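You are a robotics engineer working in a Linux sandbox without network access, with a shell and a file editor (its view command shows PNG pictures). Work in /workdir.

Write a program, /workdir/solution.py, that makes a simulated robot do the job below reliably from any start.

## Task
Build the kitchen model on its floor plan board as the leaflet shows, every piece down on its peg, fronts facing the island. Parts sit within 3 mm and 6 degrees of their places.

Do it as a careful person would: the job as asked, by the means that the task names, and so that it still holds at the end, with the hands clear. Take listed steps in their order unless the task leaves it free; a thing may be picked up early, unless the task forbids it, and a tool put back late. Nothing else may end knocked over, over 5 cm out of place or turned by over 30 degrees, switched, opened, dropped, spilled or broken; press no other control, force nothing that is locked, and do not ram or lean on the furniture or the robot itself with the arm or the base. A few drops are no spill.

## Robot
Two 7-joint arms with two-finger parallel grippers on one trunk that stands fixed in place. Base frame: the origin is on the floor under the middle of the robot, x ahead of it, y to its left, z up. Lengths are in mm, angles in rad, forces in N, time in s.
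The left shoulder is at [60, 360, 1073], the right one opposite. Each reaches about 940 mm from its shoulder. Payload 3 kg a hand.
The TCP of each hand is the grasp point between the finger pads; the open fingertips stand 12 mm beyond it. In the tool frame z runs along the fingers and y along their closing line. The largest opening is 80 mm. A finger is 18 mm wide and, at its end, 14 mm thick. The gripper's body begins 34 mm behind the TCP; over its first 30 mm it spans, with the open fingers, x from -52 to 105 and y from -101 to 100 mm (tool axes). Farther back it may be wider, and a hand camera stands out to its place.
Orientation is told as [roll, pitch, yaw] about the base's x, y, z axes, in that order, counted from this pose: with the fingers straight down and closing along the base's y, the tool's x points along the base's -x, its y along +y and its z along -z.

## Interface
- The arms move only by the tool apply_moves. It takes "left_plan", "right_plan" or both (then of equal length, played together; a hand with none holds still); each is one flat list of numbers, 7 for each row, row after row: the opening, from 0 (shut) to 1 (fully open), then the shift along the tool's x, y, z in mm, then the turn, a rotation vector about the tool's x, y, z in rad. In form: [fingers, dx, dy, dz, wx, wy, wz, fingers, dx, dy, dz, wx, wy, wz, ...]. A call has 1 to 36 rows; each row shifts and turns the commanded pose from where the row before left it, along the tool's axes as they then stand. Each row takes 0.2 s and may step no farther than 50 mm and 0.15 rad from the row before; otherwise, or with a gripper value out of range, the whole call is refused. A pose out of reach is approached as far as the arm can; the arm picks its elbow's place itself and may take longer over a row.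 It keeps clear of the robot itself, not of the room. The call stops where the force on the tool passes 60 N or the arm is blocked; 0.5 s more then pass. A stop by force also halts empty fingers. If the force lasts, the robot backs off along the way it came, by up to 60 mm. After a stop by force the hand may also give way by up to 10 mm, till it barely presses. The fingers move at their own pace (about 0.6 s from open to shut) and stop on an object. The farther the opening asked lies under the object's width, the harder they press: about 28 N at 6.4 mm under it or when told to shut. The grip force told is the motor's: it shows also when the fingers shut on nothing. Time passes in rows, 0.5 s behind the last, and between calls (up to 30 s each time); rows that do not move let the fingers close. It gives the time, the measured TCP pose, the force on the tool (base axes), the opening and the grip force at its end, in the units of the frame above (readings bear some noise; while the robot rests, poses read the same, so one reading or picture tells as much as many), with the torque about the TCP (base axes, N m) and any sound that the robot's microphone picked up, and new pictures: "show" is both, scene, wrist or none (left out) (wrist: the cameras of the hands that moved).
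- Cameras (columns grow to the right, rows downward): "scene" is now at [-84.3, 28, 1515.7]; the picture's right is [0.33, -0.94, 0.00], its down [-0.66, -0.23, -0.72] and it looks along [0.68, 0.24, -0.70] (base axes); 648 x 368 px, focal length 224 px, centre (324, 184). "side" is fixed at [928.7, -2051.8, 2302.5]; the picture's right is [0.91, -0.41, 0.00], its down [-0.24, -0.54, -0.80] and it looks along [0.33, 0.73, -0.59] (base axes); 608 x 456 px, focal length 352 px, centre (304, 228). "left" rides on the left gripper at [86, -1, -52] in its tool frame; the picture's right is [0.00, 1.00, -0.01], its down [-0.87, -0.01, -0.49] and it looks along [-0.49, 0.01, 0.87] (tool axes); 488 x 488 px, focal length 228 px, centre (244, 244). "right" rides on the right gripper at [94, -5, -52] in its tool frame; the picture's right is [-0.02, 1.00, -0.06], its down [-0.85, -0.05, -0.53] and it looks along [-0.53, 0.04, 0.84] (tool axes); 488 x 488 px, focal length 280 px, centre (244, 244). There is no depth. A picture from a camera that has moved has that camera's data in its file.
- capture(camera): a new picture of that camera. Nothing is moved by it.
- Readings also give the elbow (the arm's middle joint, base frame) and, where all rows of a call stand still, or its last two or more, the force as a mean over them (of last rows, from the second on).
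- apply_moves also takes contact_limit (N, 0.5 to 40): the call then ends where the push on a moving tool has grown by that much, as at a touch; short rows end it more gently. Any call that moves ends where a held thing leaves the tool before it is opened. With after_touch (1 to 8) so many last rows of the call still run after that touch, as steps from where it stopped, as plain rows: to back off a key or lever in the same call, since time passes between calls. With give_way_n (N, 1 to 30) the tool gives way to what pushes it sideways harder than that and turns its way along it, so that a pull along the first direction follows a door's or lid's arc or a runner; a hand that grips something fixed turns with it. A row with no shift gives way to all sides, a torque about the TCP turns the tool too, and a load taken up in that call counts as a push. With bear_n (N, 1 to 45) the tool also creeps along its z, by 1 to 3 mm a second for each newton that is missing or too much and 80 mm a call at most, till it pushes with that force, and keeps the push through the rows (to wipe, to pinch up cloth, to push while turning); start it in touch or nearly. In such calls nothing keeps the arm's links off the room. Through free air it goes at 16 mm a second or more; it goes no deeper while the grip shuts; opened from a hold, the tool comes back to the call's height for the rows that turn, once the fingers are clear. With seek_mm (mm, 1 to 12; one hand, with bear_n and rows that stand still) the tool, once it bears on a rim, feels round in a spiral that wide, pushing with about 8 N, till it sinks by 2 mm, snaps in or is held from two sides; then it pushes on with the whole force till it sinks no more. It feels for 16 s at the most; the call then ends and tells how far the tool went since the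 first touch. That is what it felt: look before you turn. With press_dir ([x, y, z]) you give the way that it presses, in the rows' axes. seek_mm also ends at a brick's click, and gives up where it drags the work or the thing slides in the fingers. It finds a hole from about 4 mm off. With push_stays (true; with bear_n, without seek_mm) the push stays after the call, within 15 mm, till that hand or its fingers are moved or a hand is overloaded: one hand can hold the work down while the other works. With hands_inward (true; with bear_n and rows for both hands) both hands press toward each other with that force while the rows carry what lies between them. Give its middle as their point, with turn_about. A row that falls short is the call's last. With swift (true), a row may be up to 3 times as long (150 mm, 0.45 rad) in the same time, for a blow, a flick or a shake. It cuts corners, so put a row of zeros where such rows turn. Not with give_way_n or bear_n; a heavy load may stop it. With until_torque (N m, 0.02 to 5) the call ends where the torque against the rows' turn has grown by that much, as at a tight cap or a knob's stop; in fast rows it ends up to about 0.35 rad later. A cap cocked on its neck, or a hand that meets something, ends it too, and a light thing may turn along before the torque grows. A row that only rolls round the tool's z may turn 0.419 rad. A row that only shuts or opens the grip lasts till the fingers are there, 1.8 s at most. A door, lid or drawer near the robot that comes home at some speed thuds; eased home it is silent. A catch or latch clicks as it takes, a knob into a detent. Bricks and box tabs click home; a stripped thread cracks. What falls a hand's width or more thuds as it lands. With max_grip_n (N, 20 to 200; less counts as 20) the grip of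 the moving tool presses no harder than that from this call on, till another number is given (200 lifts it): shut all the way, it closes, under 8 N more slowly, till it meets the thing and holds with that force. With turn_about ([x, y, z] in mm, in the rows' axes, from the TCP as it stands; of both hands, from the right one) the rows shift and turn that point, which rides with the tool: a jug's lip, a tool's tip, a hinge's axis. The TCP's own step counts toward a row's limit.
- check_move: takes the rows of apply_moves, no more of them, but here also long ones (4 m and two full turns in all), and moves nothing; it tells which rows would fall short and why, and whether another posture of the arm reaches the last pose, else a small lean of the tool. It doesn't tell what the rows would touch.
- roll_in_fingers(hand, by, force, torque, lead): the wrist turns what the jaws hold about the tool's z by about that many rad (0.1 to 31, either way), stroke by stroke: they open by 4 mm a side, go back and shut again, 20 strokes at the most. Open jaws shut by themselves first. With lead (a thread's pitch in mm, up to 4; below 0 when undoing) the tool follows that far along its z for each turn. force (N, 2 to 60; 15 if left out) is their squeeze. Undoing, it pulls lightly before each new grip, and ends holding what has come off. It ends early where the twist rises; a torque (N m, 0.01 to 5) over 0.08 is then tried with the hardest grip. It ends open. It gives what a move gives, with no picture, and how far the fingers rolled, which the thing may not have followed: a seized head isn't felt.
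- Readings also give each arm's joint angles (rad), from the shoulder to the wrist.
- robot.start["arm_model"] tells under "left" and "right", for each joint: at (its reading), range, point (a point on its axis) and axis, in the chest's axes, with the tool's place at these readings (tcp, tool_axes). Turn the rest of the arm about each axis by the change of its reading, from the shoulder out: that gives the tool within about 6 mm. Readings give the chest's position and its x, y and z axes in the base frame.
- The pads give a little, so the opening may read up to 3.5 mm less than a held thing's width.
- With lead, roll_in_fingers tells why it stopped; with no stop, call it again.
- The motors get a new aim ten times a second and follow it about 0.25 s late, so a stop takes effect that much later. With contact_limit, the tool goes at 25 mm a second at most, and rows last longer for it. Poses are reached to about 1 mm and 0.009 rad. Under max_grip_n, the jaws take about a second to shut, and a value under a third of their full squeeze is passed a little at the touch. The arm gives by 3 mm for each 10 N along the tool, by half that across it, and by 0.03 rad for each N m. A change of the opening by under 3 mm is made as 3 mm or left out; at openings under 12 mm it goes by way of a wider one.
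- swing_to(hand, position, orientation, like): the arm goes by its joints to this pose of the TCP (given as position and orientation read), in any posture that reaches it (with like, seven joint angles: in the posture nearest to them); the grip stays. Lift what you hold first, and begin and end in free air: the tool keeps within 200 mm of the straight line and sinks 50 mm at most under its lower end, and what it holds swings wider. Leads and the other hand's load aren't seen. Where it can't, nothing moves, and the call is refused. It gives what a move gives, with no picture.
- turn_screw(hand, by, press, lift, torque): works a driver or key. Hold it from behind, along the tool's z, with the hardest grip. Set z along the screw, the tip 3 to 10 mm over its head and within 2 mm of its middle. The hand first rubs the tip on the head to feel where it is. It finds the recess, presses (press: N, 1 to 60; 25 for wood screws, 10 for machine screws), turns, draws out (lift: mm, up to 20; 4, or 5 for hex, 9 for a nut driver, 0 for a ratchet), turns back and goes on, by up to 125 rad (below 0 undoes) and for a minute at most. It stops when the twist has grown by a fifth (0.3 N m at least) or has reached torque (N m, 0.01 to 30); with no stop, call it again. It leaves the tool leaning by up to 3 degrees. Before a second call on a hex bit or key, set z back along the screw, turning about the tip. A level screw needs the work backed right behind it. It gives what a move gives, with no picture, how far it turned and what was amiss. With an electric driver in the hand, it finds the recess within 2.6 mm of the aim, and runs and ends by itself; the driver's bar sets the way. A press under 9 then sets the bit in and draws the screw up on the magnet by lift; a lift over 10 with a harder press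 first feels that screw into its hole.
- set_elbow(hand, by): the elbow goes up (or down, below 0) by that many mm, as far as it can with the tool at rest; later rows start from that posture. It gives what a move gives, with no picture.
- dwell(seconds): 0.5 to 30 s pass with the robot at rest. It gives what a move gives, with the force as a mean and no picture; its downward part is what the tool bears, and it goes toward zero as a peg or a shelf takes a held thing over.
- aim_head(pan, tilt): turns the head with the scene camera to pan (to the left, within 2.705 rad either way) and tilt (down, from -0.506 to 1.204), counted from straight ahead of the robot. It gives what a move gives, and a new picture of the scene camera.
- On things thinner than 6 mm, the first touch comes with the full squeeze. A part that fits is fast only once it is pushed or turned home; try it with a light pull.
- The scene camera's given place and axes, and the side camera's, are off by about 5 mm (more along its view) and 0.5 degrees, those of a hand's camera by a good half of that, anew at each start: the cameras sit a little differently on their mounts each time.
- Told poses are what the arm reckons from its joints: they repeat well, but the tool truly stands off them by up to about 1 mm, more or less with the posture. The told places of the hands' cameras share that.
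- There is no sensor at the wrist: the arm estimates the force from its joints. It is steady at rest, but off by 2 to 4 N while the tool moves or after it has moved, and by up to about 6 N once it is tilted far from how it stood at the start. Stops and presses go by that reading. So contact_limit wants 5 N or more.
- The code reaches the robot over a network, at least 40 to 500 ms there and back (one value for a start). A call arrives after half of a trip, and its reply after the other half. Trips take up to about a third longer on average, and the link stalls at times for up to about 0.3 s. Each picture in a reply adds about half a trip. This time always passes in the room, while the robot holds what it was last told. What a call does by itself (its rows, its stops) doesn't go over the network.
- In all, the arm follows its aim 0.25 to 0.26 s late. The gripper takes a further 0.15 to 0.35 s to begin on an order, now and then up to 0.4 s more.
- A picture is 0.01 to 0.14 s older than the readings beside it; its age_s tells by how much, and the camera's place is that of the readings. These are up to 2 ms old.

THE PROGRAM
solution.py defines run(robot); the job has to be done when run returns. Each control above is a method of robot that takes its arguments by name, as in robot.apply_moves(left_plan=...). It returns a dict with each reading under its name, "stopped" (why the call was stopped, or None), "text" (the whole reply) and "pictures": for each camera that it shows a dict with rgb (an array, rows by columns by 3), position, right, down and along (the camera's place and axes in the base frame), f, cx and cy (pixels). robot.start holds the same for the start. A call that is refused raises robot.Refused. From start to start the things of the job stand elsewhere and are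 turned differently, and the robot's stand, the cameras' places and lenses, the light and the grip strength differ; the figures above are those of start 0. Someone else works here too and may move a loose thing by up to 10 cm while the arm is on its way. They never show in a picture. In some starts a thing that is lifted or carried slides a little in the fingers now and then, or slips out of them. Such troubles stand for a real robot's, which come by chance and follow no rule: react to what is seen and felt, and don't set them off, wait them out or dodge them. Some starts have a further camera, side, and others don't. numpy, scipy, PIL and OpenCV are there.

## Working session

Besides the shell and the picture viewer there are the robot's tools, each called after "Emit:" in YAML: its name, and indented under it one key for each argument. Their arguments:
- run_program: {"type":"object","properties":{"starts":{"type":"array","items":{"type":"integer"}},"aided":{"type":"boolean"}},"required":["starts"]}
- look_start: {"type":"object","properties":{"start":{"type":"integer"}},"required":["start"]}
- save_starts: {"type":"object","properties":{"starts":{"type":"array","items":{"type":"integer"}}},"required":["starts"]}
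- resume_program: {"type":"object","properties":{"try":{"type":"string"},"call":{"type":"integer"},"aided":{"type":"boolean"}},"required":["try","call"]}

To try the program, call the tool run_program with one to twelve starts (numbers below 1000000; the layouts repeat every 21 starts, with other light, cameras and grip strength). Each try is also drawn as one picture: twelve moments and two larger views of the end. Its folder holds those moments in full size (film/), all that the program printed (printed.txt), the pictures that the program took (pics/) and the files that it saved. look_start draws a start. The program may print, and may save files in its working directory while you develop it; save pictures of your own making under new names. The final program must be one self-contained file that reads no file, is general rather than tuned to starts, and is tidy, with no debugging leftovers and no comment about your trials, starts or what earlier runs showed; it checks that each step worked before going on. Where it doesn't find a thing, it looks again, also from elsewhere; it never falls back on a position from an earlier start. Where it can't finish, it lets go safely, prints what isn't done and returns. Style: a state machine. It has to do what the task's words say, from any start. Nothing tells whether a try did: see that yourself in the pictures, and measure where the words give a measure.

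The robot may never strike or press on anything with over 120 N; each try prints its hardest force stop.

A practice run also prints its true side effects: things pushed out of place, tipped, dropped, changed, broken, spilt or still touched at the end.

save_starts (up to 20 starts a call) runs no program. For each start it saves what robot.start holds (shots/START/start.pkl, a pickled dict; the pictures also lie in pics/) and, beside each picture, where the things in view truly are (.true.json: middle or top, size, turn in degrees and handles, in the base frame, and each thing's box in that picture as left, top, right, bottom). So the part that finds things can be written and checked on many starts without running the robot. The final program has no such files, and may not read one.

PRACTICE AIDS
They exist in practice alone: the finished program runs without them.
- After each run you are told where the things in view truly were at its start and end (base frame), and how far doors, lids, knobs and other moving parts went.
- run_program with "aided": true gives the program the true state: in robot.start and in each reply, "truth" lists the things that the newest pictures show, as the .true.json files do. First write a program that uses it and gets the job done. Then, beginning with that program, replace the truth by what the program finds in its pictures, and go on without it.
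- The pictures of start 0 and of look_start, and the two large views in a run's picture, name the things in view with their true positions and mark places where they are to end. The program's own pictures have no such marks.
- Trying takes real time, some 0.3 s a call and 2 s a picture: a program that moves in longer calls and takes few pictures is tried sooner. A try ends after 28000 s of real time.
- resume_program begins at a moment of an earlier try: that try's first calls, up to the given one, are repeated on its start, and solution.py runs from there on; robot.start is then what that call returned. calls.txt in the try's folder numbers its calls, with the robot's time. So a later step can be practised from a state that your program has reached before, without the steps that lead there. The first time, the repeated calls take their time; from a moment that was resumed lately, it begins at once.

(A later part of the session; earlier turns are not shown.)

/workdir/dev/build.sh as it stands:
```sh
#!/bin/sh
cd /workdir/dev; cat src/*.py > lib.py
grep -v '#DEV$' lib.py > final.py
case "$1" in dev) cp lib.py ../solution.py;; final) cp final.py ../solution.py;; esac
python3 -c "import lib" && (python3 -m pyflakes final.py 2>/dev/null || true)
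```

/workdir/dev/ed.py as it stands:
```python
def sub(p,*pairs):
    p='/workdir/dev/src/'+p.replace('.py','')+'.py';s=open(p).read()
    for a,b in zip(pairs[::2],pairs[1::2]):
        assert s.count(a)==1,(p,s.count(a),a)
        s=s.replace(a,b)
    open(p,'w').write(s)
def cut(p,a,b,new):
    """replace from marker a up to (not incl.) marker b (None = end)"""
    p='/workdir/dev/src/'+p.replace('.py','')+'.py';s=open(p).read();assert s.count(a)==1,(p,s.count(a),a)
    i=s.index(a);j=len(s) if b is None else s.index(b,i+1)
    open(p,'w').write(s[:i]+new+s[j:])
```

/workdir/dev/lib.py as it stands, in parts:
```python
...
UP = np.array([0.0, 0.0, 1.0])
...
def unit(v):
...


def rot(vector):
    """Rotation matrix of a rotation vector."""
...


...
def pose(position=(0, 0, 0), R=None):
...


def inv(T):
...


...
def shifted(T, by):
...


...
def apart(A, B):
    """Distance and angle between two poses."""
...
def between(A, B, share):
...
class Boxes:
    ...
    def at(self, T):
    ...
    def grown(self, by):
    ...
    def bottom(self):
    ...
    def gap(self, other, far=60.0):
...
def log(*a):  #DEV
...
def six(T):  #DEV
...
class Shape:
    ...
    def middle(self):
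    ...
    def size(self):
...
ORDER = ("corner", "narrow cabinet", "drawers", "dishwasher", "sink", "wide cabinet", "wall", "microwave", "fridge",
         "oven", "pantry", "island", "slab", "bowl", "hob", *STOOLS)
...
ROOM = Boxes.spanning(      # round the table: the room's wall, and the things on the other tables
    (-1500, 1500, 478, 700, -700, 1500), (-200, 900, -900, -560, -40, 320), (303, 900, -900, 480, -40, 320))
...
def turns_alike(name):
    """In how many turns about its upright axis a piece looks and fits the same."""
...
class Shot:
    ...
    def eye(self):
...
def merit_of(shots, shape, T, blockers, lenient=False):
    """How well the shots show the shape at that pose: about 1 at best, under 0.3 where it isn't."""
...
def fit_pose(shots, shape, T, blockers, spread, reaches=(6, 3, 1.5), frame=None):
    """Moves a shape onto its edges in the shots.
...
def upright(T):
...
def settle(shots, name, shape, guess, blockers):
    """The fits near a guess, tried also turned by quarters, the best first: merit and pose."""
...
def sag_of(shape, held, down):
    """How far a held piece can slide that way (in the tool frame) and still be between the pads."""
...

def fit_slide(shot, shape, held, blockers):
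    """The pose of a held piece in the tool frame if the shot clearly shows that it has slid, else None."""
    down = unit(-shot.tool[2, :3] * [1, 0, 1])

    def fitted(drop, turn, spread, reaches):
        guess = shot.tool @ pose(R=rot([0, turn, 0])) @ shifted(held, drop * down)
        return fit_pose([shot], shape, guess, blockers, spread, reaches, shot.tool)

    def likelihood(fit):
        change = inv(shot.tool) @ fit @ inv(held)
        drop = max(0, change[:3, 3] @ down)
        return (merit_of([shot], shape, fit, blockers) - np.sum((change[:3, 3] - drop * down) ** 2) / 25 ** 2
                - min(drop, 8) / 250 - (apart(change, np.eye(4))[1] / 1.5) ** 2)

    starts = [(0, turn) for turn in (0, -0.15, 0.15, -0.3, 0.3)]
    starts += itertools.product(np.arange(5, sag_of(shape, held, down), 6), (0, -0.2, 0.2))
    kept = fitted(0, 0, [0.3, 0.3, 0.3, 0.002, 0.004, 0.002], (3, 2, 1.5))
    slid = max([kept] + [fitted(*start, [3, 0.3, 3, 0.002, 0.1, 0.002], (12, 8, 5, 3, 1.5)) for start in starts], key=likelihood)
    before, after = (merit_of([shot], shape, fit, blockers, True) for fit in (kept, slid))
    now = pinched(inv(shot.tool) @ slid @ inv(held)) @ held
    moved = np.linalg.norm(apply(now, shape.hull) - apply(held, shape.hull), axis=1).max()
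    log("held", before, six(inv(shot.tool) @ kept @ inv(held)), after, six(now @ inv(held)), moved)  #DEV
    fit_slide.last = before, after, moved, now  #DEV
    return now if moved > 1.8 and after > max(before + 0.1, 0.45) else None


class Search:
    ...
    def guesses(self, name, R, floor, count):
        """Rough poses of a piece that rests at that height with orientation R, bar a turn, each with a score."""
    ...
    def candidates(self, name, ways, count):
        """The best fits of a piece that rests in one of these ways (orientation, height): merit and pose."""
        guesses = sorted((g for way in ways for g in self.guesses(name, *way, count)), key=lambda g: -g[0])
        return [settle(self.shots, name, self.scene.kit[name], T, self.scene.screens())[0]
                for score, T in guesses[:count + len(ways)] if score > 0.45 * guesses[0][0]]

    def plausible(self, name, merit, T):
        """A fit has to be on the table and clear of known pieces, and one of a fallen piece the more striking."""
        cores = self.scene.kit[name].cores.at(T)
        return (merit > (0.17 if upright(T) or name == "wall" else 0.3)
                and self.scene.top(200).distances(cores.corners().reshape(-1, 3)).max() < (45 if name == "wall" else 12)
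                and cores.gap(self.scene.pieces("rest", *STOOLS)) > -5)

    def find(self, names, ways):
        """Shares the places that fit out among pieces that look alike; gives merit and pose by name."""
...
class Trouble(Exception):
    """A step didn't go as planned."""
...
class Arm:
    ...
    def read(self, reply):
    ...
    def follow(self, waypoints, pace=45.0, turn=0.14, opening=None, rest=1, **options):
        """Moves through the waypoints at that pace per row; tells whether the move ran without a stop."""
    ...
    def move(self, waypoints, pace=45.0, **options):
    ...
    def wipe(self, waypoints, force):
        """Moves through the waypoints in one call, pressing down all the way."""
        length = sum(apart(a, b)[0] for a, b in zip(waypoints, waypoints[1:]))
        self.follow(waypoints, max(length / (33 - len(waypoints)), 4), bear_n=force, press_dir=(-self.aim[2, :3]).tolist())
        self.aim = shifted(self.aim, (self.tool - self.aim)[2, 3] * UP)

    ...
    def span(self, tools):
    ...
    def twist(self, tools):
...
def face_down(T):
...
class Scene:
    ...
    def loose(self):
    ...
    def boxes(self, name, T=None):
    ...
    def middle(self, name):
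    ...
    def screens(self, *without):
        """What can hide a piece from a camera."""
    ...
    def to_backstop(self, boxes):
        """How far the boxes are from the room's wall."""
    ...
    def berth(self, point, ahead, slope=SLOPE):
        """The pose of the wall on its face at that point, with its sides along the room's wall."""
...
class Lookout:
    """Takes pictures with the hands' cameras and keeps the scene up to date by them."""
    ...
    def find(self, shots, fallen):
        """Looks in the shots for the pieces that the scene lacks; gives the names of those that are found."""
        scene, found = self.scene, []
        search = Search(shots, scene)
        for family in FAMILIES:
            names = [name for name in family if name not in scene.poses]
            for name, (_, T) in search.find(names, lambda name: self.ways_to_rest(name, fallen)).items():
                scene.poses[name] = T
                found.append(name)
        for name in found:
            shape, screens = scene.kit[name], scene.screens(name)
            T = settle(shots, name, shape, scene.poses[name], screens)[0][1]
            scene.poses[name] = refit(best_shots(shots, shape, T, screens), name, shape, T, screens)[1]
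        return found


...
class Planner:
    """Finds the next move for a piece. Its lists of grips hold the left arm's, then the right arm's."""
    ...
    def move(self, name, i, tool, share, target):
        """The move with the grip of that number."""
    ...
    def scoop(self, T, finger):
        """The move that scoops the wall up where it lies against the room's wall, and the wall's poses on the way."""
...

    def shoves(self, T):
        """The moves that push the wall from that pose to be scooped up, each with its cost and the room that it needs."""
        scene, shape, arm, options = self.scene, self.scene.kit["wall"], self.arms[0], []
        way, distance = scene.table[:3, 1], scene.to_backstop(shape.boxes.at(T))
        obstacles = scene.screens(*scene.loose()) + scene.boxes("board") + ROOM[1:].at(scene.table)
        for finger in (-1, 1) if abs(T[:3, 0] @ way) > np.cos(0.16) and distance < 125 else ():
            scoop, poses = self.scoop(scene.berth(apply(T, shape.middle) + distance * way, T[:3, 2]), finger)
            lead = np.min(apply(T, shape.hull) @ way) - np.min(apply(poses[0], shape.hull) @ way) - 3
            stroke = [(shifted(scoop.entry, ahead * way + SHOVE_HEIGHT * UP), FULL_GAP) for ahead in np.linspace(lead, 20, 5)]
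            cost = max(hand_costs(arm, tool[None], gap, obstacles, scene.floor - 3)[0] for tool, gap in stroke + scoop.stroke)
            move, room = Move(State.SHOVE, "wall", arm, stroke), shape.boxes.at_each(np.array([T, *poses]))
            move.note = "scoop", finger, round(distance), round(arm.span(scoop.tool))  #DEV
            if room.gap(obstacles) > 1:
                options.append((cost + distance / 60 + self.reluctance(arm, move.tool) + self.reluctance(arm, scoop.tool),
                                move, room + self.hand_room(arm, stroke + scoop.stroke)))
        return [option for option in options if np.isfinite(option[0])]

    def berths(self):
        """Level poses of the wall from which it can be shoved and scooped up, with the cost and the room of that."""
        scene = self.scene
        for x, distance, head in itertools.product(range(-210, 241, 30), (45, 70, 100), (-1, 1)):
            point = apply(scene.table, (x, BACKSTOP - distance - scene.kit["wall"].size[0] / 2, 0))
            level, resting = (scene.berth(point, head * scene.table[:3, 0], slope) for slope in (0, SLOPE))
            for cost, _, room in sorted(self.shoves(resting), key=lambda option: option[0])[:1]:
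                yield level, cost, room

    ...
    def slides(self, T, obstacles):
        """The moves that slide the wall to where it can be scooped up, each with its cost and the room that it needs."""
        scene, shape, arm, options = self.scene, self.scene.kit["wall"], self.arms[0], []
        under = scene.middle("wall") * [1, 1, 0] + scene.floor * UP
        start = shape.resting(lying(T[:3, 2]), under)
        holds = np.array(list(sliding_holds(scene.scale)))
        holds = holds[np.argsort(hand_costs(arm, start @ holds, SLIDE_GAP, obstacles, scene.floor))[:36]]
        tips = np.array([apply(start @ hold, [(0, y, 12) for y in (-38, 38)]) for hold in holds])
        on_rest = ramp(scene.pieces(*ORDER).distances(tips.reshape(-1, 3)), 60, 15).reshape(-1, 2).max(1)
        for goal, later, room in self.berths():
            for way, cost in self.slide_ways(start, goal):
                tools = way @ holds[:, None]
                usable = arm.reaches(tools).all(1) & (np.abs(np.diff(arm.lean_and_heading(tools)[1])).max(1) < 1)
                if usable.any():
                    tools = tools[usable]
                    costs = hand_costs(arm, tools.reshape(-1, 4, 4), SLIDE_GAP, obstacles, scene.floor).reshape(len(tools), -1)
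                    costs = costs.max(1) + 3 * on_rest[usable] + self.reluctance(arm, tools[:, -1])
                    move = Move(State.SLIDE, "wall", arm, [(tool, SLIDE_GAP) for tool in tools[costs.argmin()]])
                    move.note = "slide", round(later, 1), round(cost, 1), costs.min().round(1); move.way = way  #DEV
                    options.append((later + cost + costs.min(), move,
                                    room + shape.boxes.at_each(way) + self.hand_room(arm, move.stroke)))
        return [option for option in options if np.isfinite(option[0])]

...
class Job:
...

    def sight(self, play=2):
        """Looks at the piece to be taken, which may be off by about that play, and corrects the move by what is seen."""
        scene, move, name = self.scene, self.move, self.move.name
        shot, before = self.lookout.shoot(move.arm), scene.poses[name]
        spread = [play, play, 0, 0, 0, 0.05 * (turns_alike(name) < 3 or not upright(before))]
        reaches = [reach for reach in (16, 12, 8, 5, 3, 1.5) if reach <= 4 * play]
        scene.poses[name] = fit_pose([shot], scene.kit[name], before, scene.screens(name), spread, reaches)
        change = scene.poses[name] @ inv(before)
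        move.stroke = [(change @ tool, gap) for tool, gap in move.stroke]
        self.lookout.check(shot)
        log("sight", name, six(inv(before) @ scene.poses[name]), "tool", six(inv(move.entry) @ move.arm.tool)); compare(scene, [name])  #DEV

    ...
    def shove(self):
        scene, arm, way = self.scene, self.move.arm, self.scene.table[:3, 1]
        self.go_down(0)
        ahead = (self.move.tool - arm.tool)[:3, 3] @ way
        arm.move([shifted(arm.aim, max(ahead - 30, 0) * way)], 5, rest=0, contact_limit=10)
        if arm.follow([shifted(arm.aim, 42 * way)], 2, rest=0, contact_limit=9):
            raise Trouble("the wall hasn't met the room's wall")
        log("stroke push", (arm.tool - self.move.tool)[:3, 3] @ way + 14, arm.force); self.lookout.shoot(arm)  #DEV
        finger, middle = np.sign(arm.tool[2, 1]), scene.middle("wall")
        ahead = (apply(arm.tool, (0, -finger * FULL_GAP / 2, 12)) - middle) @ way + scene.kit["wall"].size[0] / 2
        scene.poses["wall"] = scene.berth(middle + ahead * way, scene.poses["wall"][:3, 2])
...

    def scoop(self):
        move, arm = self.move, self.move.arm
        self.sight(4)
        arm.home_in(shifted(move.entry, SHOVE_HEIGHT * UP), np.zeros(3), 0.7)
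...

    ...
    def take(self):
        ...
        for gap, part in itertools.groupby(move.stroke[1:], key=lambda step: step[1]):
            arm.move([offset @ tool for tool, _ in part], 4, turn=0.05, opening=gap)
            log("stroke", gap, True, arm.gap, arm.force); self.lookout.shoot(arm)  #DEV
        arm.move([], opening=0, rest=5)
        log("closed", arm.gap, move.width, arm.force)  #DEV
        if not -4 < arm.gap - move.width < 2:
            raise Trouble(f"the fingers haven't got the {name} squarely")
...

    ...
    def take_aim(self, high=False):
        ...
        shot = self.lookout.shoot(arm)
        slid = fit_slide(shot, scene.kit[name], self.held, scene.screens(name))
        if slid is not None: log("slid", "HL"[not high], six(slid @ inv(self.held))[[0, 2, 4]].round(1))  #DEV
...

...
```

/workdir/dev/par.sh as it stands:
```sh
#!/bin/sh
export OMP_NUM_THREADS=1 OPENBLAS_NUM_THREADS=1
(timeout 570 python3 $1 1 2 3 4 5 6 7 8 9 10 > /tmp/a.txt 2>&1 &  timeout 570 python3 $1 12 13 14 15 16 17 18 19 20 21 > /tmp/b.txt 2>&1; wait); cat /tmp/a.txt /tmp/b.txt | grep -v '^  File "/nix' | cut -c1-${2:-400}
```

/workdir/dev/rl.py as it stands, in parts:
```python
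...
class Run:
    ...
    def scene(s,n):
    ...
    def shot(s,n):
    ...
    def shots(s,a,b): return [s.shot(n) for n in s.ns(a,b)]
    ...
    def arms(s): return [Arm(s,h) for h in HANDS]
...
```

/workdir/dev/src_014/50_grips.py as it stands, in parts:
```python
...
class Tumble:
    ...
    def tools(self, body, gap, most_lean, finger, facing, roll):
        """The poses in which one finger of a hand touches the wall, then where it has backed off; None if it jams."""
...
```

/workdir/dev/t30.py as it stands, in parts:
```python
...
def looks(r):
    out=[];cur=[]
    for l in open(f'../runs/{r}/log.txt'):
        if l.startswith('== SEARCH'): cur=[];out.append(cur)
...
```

View /tmp/o.png

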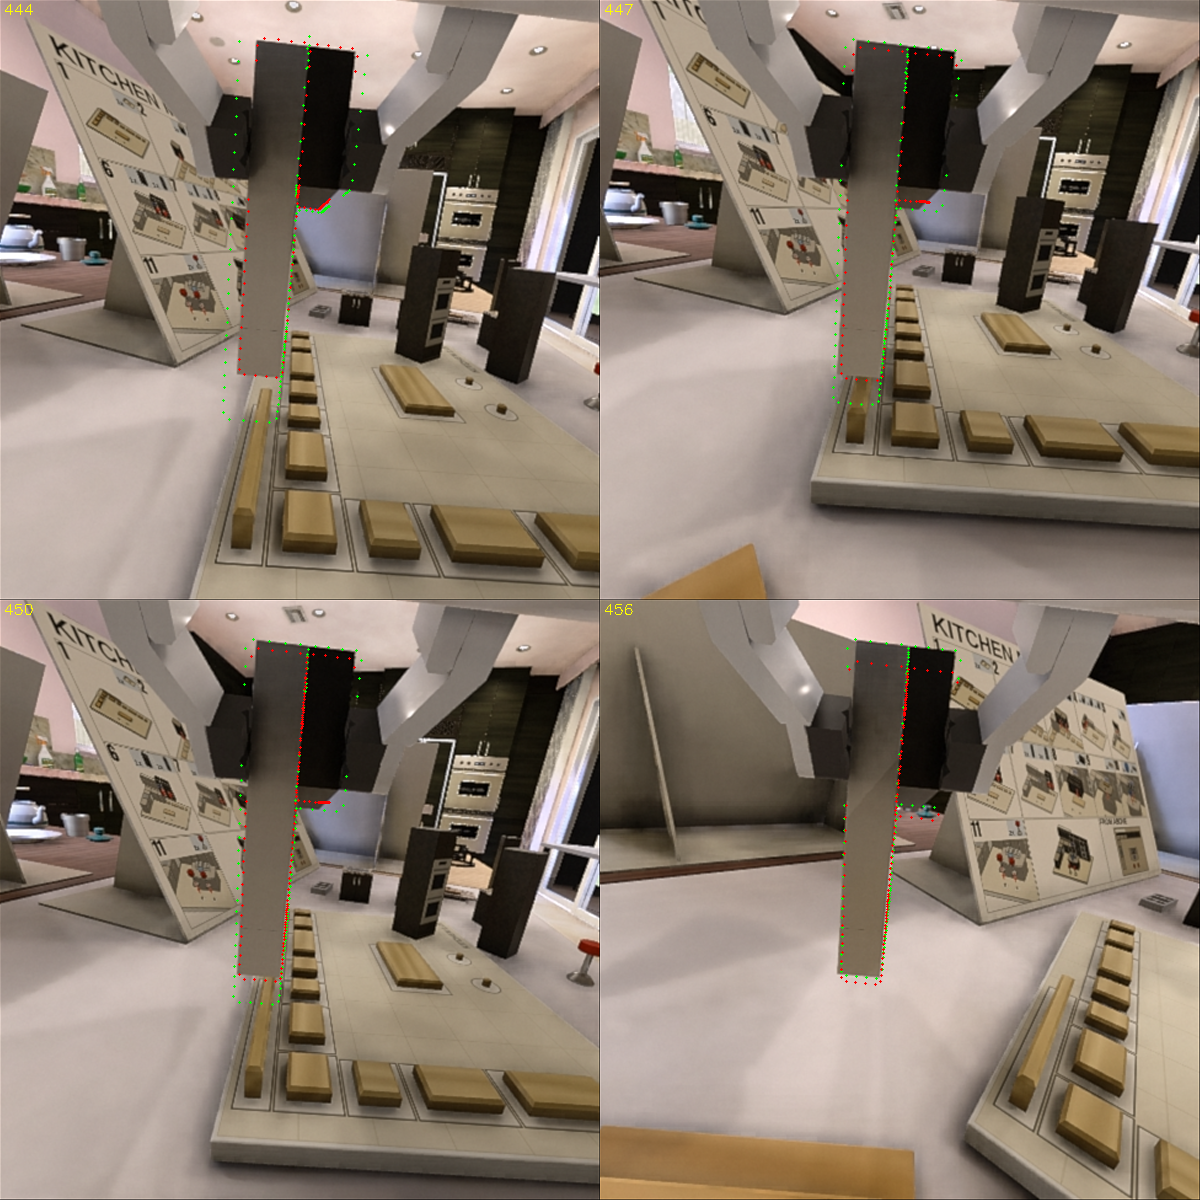

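```bash
cd /workdir/dev; cat > e.py <<'EOF'
from ed import *
cut('35_hunt','def fit_slide(','    before, after = (merit_of([shot]','''def fit_slide(shot, shape, held, blockers, pick):
    """The pose of a held piece in the tool frame if the shot clearly shows that it has slid, else None.

    It slides downwards, as the hand stands now or as it has stood since the pick.
    """
    ends = unit(-np.array([shot.tool[2, :3], pick[2, :3]]) * [1, 0, 1])
    downs = unit(np.linspace(*ends, 1 + round(2 * np.linalg.norm(ends[1] - ends[0]))))

    def fitted(shift, turn, spread, reaches):
        guess = shot.tool @ pose(R=rot([0, turn, 0])) @ shifted(held, shift)
        return fit_pose([shot], shape, guess, blockers, spread, reaches, shot.tool)

    def likelihood(fit):
        change = inv(shot.tool) @ fit @ inv(held)
        drop = max(0, *downs @ change[:3, 3])
        return (merit_of([shot], shape, fit, blockers) - (np.sum(change[:3, 3] ** 2) - drop ** 2) / 25 ** 2
                - min(drop, 8) / 250 - (apart(change, np.eye(4))[1] / 1.5) ** 2)

    starts = [(np.zeros(3), turn) for turn in (0, -0.15, 0.15, -0.3, 0.3)]
    starts += [(drop * down, turn) for down in downs for drop in np.arange(5, sag_of(shape, held, down), 6)
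               for turn in (0, -0.2, 0.2)]
    kept = fitted(*starts[0], [0.3, 0.3, 0.3, 0.002, 0.004, 0.002], (3, 2, 1.5))
    slid = max([kept] + [fitted(*start, [3, 0.3, 3, 0.002, 0.1, 0.002], (12, 8, 5, 3, 1.5)) for start in starts], key=likelihood)
''')
sub('70_job','fit_slide(shot, scene.kit[name], self.held, scene.screens(name))','fit_slide(shot, scene.kit[name], self.held, scene.screens(name), move.tool)',
'''    def sight(self, play=2):
        """Looks at the piece to be taken, which may be off by about that play, and corrects the move by what is seen."""''',
'''    def sight(self, shifts=((0, 0, 0),)):
        """Looks at the piece to be taken, which may be off by one of the shifts, and corrects the move by what is seen."""''',
'''spread = [play, play, 0, 0, 0, 0.05 * (turns_alike(name) < 3 or not upright(before))]
        reaches = [reach for reach in (16, 12, 8, 5, 3, 1.5) if reach <= 4 * play]
        scene.poses[name] = fit_pose([shot], scene.kit[name], before, scene.screens(name), spread, reaches)''',
'''shape, screens = scene.kit[name], scene.screens(name)
        spread = [2, 2, 0, 0, 0, 0.05 * (turns_alike(name) < 3 or not upright(before))]
        fits = [fit_pose([shot], shape, shifted(before, shift), screens, spread, (8, 5, 3, 1.5)) for shift in shifts]
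        scene.poses[name] = max(fits, key=lambda fit: merit_of([shot], shape, fit, screens))''',
'''self.sight(4)''','''self.sight(np.outer(range(-24, 25, 6), self.scene.table[:3, 0]))
        if "wall" in self.lookout.doubts:
            raise Trouble("the wall isn't at the fingers")''',
'''            arm.move([offset @ tool for tool, _ in part], 4, turn=0.05, opening=gap)
''','''            tools = [offset @ tool for tool, _ in part]
            if not arm.follow(tools, 4, turn=0.05, opening=gap, contact_limit=25):
                if "left the tool" not in str(arm.stopped):
                    raise Trouble(f"the fingers don't get round the {name}")
                arm.move(tools[-1:], 4, turn=0.05, contact_limit=25)
''',
'''        if not -4 < arm.gap - move.width < 2:''','''        if abs(arm.gap + 1 - move.width) > (3 if name in ORDER else 7):''',
'''5, rest=0, contact_limit=10)''','''5, rest=0, contact_limit=15)''')
sub('40_arm','''        """Moves through the waypoints in one call, pressing down all the way."""''','''        """Builds up a downward press, then moves through the waypoints in the same call."""''',
'''        self.follow(waypoints, max(length / (33 - len(waypoints)), 4), bear_n=force, press_dir=(-self.aim[2, :3]).tolist())''',
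'''        waypoints = [between(self.aim, waypoints[0], share) for share in (0.6, 0.8)] + list(waypoints)
        self.follow(waypoints, max(length / (34 - len(waypoints)), 4), bear_n=force, press_dir=(-self.aim[2, :3]).tolist())''')
sub('65_plan','''    def shoves(self, T):''','''    def shoves(self, T, margin=0):''',
'''        obstacles = scene.screens(*scene.loose()) + scene.boxes("board") + ROOM[1:].at(scene.table)''',
'''        obstacles = (scene.screens(*scene.loose()) + scene.boxes("board") + ROOM[1:].at(scene.table)).grown(margin)''',
'self.shoves(resting)','self.shoves(resting, margin)','    def berths(self):','    def berths(self, margin):',
'self.berths():','list(self.berths(12)) or self.berths(0):')
EOF
python3 e.py; sh build.sh; python3 - <<'EOF'
from rl import *
R=Run('019_start21')
n=444;S=R.scene(n);sh=R.shot(n);k=S.kit['wall'];held=inv(sh.tool)@S.poses['wall']
pick=np.eye(4);pick[2,:3]=[.71,0,-.71]
t=time.time();print(six(fit_slide(sh,k,held,S.screens('wall'),pick)@inv(held)),time.time()-t)
# why no shove in 35 and 26
for run,key in (('019_start35',2),('019_start26',4)):
    R=Run(run);L=open(R.d+'/log.txt').read().split('\n');i=[j for j,l in enumerate(L) if l.startswith('== SLIDE')][key-1]
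    n=int([l for l in L[:i] if l.startswith('  pic')][-1].split()[1]);S=R.scene(n);arms=R.arms();P=Planner(S,arms);T=S.poses['wall']
    print(run,S.to_backstop(S.boxes('wall')),np.degrees(np.arccos(abs(T[:3,0]@S.table[:3,1]))),len(P.shoves(T)))
    for f in (-1,1):
        m,ps=P.scoop(S.berth(S.middle('wall')+S.to_backstop(S.boxes('wall'))*S.table[:3,1],T[:3,2]),f)
        print(f,[round(arms[0].span(t)) for t in m.tools],[round(arms[0].twist(t),2) for t in m.tools],S.boxes('wall').gap(S.boxes('rest'),50))
EOF
```

```text
held 0.309 [-0.04 -0.03 -0.06 -0.08 -0.05 -0.12] 0.598 [-18.21   0.    14.57   0.    -0.27  -0.  ] 23.744
[-18.21   0.    14.57   0.    -0.27  -0.  ] 0.48868894577026367
019_start35 101.1553996109904 0.6871137768355342 0
-1 [691, 695, 691, 686, 689, 687, 679] [np.float64(2.77), np.float64(2.78), np.float64(2.81), np.float64(2.84), np.float64(2.75), np.float64(2.77), np.float64(2.78)] 33.73900703985217
1 [691, 695, 691, 686, 689, 687, 679] [np.float64(0.37), np.float64(0.36), np.float64(0.33), np.float64(0.3), np.float64(0.39), np.float64(0.37), np.float64(0.36)] 33.73900703985217
019_start26 40.719021340046595 1.8674020427422475 0
-1 [733, 733, 736, 740, 733, 733, 741] [np.float64(2.24), np.float64(2.25), np.float64(2.21), np.float64(2.17), np.float64(2.23), np.float64(2.22), np.float64(2.2)] 48.168752295492936
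1 [733, 733, 736, 740, 733, 733, 741] [np.float64(0.9), np.float64(0.89), np.float64(0.93), np.float64(0.97), np.float64(0.91), np.float64(0.92), np.float64(0.95)] 48.168752295492936
```

```bash
cd /workdir/dev; sed -n '380,430p' ../runs/019_start26/log.txt | cut -c1-190 | grep -v "swing\|^\[\]"
```

```text
tipping 2.894 ('scoop', 1, 46, 666) ()
== REACH t=501.3
  pic 327 left
sight wall [ 0.11  0.04 -0.18 -0.   -0.05 -0.01] tool [ -0.68  71.11 -88.86   0.1   -0.01   0.37]
  ERR wall [-0.8 -0.6 -0.4] yaw -0.3 tilt 78.2 78
== SHOVE t=516.7
  pic 331 left
sight wall [-0.44  0.04 -0.17  0.    0.01  0.  ] tool [-0.73 -6.29  7.88  0.22 -0.09  0.39]
  ERR wall [-0.6 -0.2 -0.4] yaw -0.3 tilt 78.2 78
TROUBLE SHOVE the left arm was stopped (stopped in row 5 (left hand): the force on the tool changed by as much as was asked; the commanded pose now lies on the row's line, as far along as th
== RECOVER t=523.5
== SEARCH t=526.1
  TRUE moved wall [826.0, 606.0, 744.0] -> [826.0, 611.0, 744.0] -91.0 -> -91.0 tilt 78
  pic 337 left
  pic 340 left
  pic 343 left
  pic 346 left
  pic 349 left
  pic 353 left
look 253 6 0.762
  review board 0.94 788 [-0.03 -0.13  0.    0.    0.    0.  ]
['wall'] [[0.91, 0.27]]
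  refit wall 5 0.914 0.914 [ 0.  0. -0.  0. -0.  0.]
  certain? wall [772.02 612.17 761.79  78.43  76.79  62.65] 0.914 0.0 0.0
found ['wall'] unsure [] missing []
  ERR wall [-0.3  0.1 -0.7] yaw 179.8 tilt 101.6 78
== CHOOSE t=549.8
tipping 5.183 ('slide', np.float64(3.1), np.float64(0.2), np.float64(1.8)) ()
== REACH t=549.8
  pic 356 left
sight wall [ 0.43  0.02  0.09 -0.   -0.11  0.02] tool [-60.9   -1.91 -80.74   0.1   -0.29   0.28]
  ERR wall [-0.2  0.4 -0.7] yaw 179.7 tilt 101.6 78
== SLIDE t=564.8
  pic 360 left
sight wall [ 0.4   0.05  0.23 -0.   -0.16  0.03] tool [-4.1  -1.41 -6.35 -0.17 -0.06  0.15]
  ERR wall [-0.   0.7 -0.7] yaw 179.6 tilt 101.6 78
stroke touch True [-0.4  -0.12  1.94] [-0.7 -1.1  0.1]
  pic 363 left
stroke wiped [-0.5  -2.34  0.46  0.57 -0.17  0.44] [ 4.6 -1.2  7. ] want [785.59 608.09 747.23] 90.704
  TRUE moved wall [826.0, 611.0, 744.0] -> [801.0, 609.0, 748.0] -91.0 -> -90.0 tilt 90
  pic 365 left
== SEARCH t=580.6
  TRUE moved wall [801.0, 609.0, 748.0] -> [803.0, 610.0, 744.0] -90.0 -> -90.0 tilt 78
```

```bash
cd /workdir/dev; cat > e.py <<'EOF'
from ed import *
sub('35_hunt','''        return [settle(self.shots, name, self.scene.kit[name], T, self.scene.screens())[0]
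                for score, T in guesses[:count + len(ways)] if score > 0.45 * guesses[0][0]]''',
'''        poses = [T for score, T in guesses[:count + len(ways)] if score > 0.45 * guesses[0][0]]
        shape, screens = self.scene.kit[name], self.scene.screens()
        fits = [settle(self.shots, name, shape, T, screens)[0] for T in poses]
        head_for_foot = pose(shape.size[2] * UP, rot([0, np.pi, 0]))
        return fits + [settle(self.shots, name, shape, T @ head_for_foot, screens)[0]
                       for merit, T in fits if name == "wall" and face_down(T) and merit > 0.5]''',
'''                and cores.gap(self''','''                and cores.bottom() > self.scene.floor - 4 and cores.gap(self''')
EOF
python3 e.py; sh build.sh; python3 - <<'EOF'
from rl import *
R=Run('019_start26');S=R.scene(353);L=Lookout(S,[]);sh=R.shots(337,353)
print(L.find(sh,True),six(S.poses['wall']),S.poses['wall'][2,2])
EOF
cat t30.py; for s in 22 26 29 34 35 20 21; do grep "\['rest'\]\|review rest" ../runs/019_start$s/log.txt | head -4| cut -c1-100; echo; done
```

```text
[] []
['wall'] [[0.9, 0.27]]
[] []
[] []
[] []
[] []
[] []
[] []
[] []
  refit wall 5 0.907 0.907 [ 0. -0. -0. -0. -0. -0.]
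['wall'] [882.24 609.94 739.11  60.18 -61.4  -75.35] 0.20148914781817576
from rl import *
import re
def looks(r):
    out=[];cur=[]
    for l in open(f'../runs/{r}/log.txt'):
        if l.startswith('== SEARCH'): cur=[];out.append(cur)
        elif l.startswith('=='): cur=[]
        elif l.startswith('  pic'): cur.append(int(l.split()[1]))
    return out
if __name__=='__main__':
  ims=[]
  for a in sys.argv[1:]:
    r,k=a.split(':');R=Run(r);ns=looks(r)[int(k)];S=R.scene(R.ns(ns[-1]+1)[0]);old=S.poses.pop('rest',None);sh=[R.shot(n) for n in ns]
    se=Search(sh,S);c=se.candidates('rest',[(np.eye(3),S.floor)],4)
    print(a,old is not None and six(old)[[0,1,5]],[(round(m,2),se.plausible('rest',m,T),six(T)[[0,1,5]].round()) for m,T in c])
    T=max(c,key=lambda c:c[0]*se.plausible('rest',*c))[1]
    ims+=[over(s,[(S.kit['rest'],T,(0,255,0),S.screens())],T[:3,3],110,330) for s in best_shots(sh,S.kit['rest'],T,S.screens(),1)]
  mos(ims,'/tmp/o.png',5,1)
['rest'] [[0.61]]
  review rest 0.545 [-0.48 -0.79  0.    0.    0.   -1.41] False
['rest'] [[0.55]]
found ['rest'] unsure [] missing []

['rest'] [[0.76]]
  review rest 0.702 [-0.25 -0.21  0.    0.    0.   -0.31] False
  review rest 0.676 [-0.36 -0.14  0.    0.    0.   -0.15] False
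  review rest 0.682 [ 0.31 -0.42  0.    0.    0.    0.41] False

['rest'] [[0.67]]
  review rest 0.646 [-0.63  0.8   0.    0.    0.    0.07] False

['rest'] [[0.61]]
  review rest 0.845 [ 0.02 -0.23  0.    0.    0.   -0.32] False

['rest'] [[0.56]]
  review rest 0.457 [0.15 0.62 0.   0.   0.   0.04] False
  review rest 0.458 [-0.23 -0.18  0.    0.    0.   -0.04] False
  review rest 0.465 [-0.02 -0.09  0.    0.    0.   -0.04] False

['rest'] [[0.56]]
  review rest 0.465 [-0.13 -0.28  0.    0.    0.    0.05] False
['rest'] [[0.47]]
found ['rest'] unsure [] missing []

['rest'] [[]]
['rest'] [[0.35]]
  review rest 0.731 [ 1.21  0.55  0.    0.    0.   -0.61] False
  review rest 0.836 [-0.4  -0.22  0.    0.    0.    0.14] False
```

```bash
cd /workdir/dev; sh par.sh t11.py 260; sh build.sh dev; cp -r src src_020
```

```text
1 26 38 x x corn dish oven<sin wide micr<wal frid<wal SLIDE wall~ wall {'swings': 13, ('visit', True): 24} {7: 8, 3: 7, 2: 5, 1: 19}
2 22 10 micr<nar pant<nar draw left<wal hob {'swings': 14, ('visit', True): 24} {4: 10, 6: 2, 7: 4, 2: 2}
3 21 15 frid<cor narr sink oven {'swings': 6, ('visit', True): 24} {1: 3, 3: 2, 7: 1}
4 21 21 oven<nar draw~<nar frid<wid slab {'swings': 17, ('visit', True): 24} {4: 30, 1: 6, 3: 2}
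5 27 30 dish oven<wal pant<wal SLIDE wall~ wall wall micr slab<pan hob {'swings': 9, ('visit', True): 24} {2: 1}
6 20 16 draw micr slab {'swings': 13, ('visit', True): 24} {1: 5, 4: 8, 3: 1, 2: 1}
7 19 10 narr x sink {'swings': 10, ('visit', True): 24} {1: 4, 5: 19, 6: 16, 7: 16, 2: 1}
8 22 16 draw oven<wal SLIDE wall~ hob {'swings': 18, ('visit', True): 24} {1: 4, 2: 4, 7: 18, 6: 6, 3: 2, 5: 4}
9 22 18 narr dish bowl<wal frid oven {'swings': 24, ('visit', True): 24, 'limit': 1} {1: 8, 7: 6, 3: 5, 2: 2}
10 18 12 draw wall~ {'swings': 16, ('visit', True): 24} {2: 1, 1: 4, 7: 2}
12 21 16 narr draw sink oven x x {'swings': 16, ('visit', True): 24} {2: 1, 1: 11, 7: 32, 3: 19}
13 22 17 pant<cor sink hob<wal SLIDE wall~ {'swings': 21, ('visit', True): 24} {1: 6, 7: 30, 2: 8, 3: 4}
14 25 22 oven<cor narr frid<wal SLIDE wall~ wall micr pant {'swings': 4, ('visit', True): 24} {1: 4, 4: 4}
15 21 14 narr draw wide slab {'swings': 29, ('visit', True): 24, ('visit', False): 1} {2: 6, 7: 19, 1: 9, 3: 22}
16 20 12 narr draw dish {'swings': 15, ('visit', True): 24} {1: 6}
17 18 9 pant {'swings': 19, ('visit', True): 23} {1: 9, 4: 33, 7: 2, 2: 9, 3: 5}
18 22 15 micr<cor draw wall~ oven pant hob {'swings': 16, ('visit', True): 24} {1: 6, 2: 1}
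19 23 14 corn oven<nar draw sink micr<wid wall~ pant {'swings': 10, ('visit', True): 24} {1: 8}
20 21 23 isla<wal SLIDE wall~ frid {'swings': 19, ('visit', True): 24} {1: 10, 6: 8, 7: 8, 3: 2, 2: 1}
21 24 29 sink micr<wal oven<wal pant<wal SLIDE wall~ frid {'swings': 15, ('visit', True): 24} {4: 6, 2: 1, 6: 2}
```

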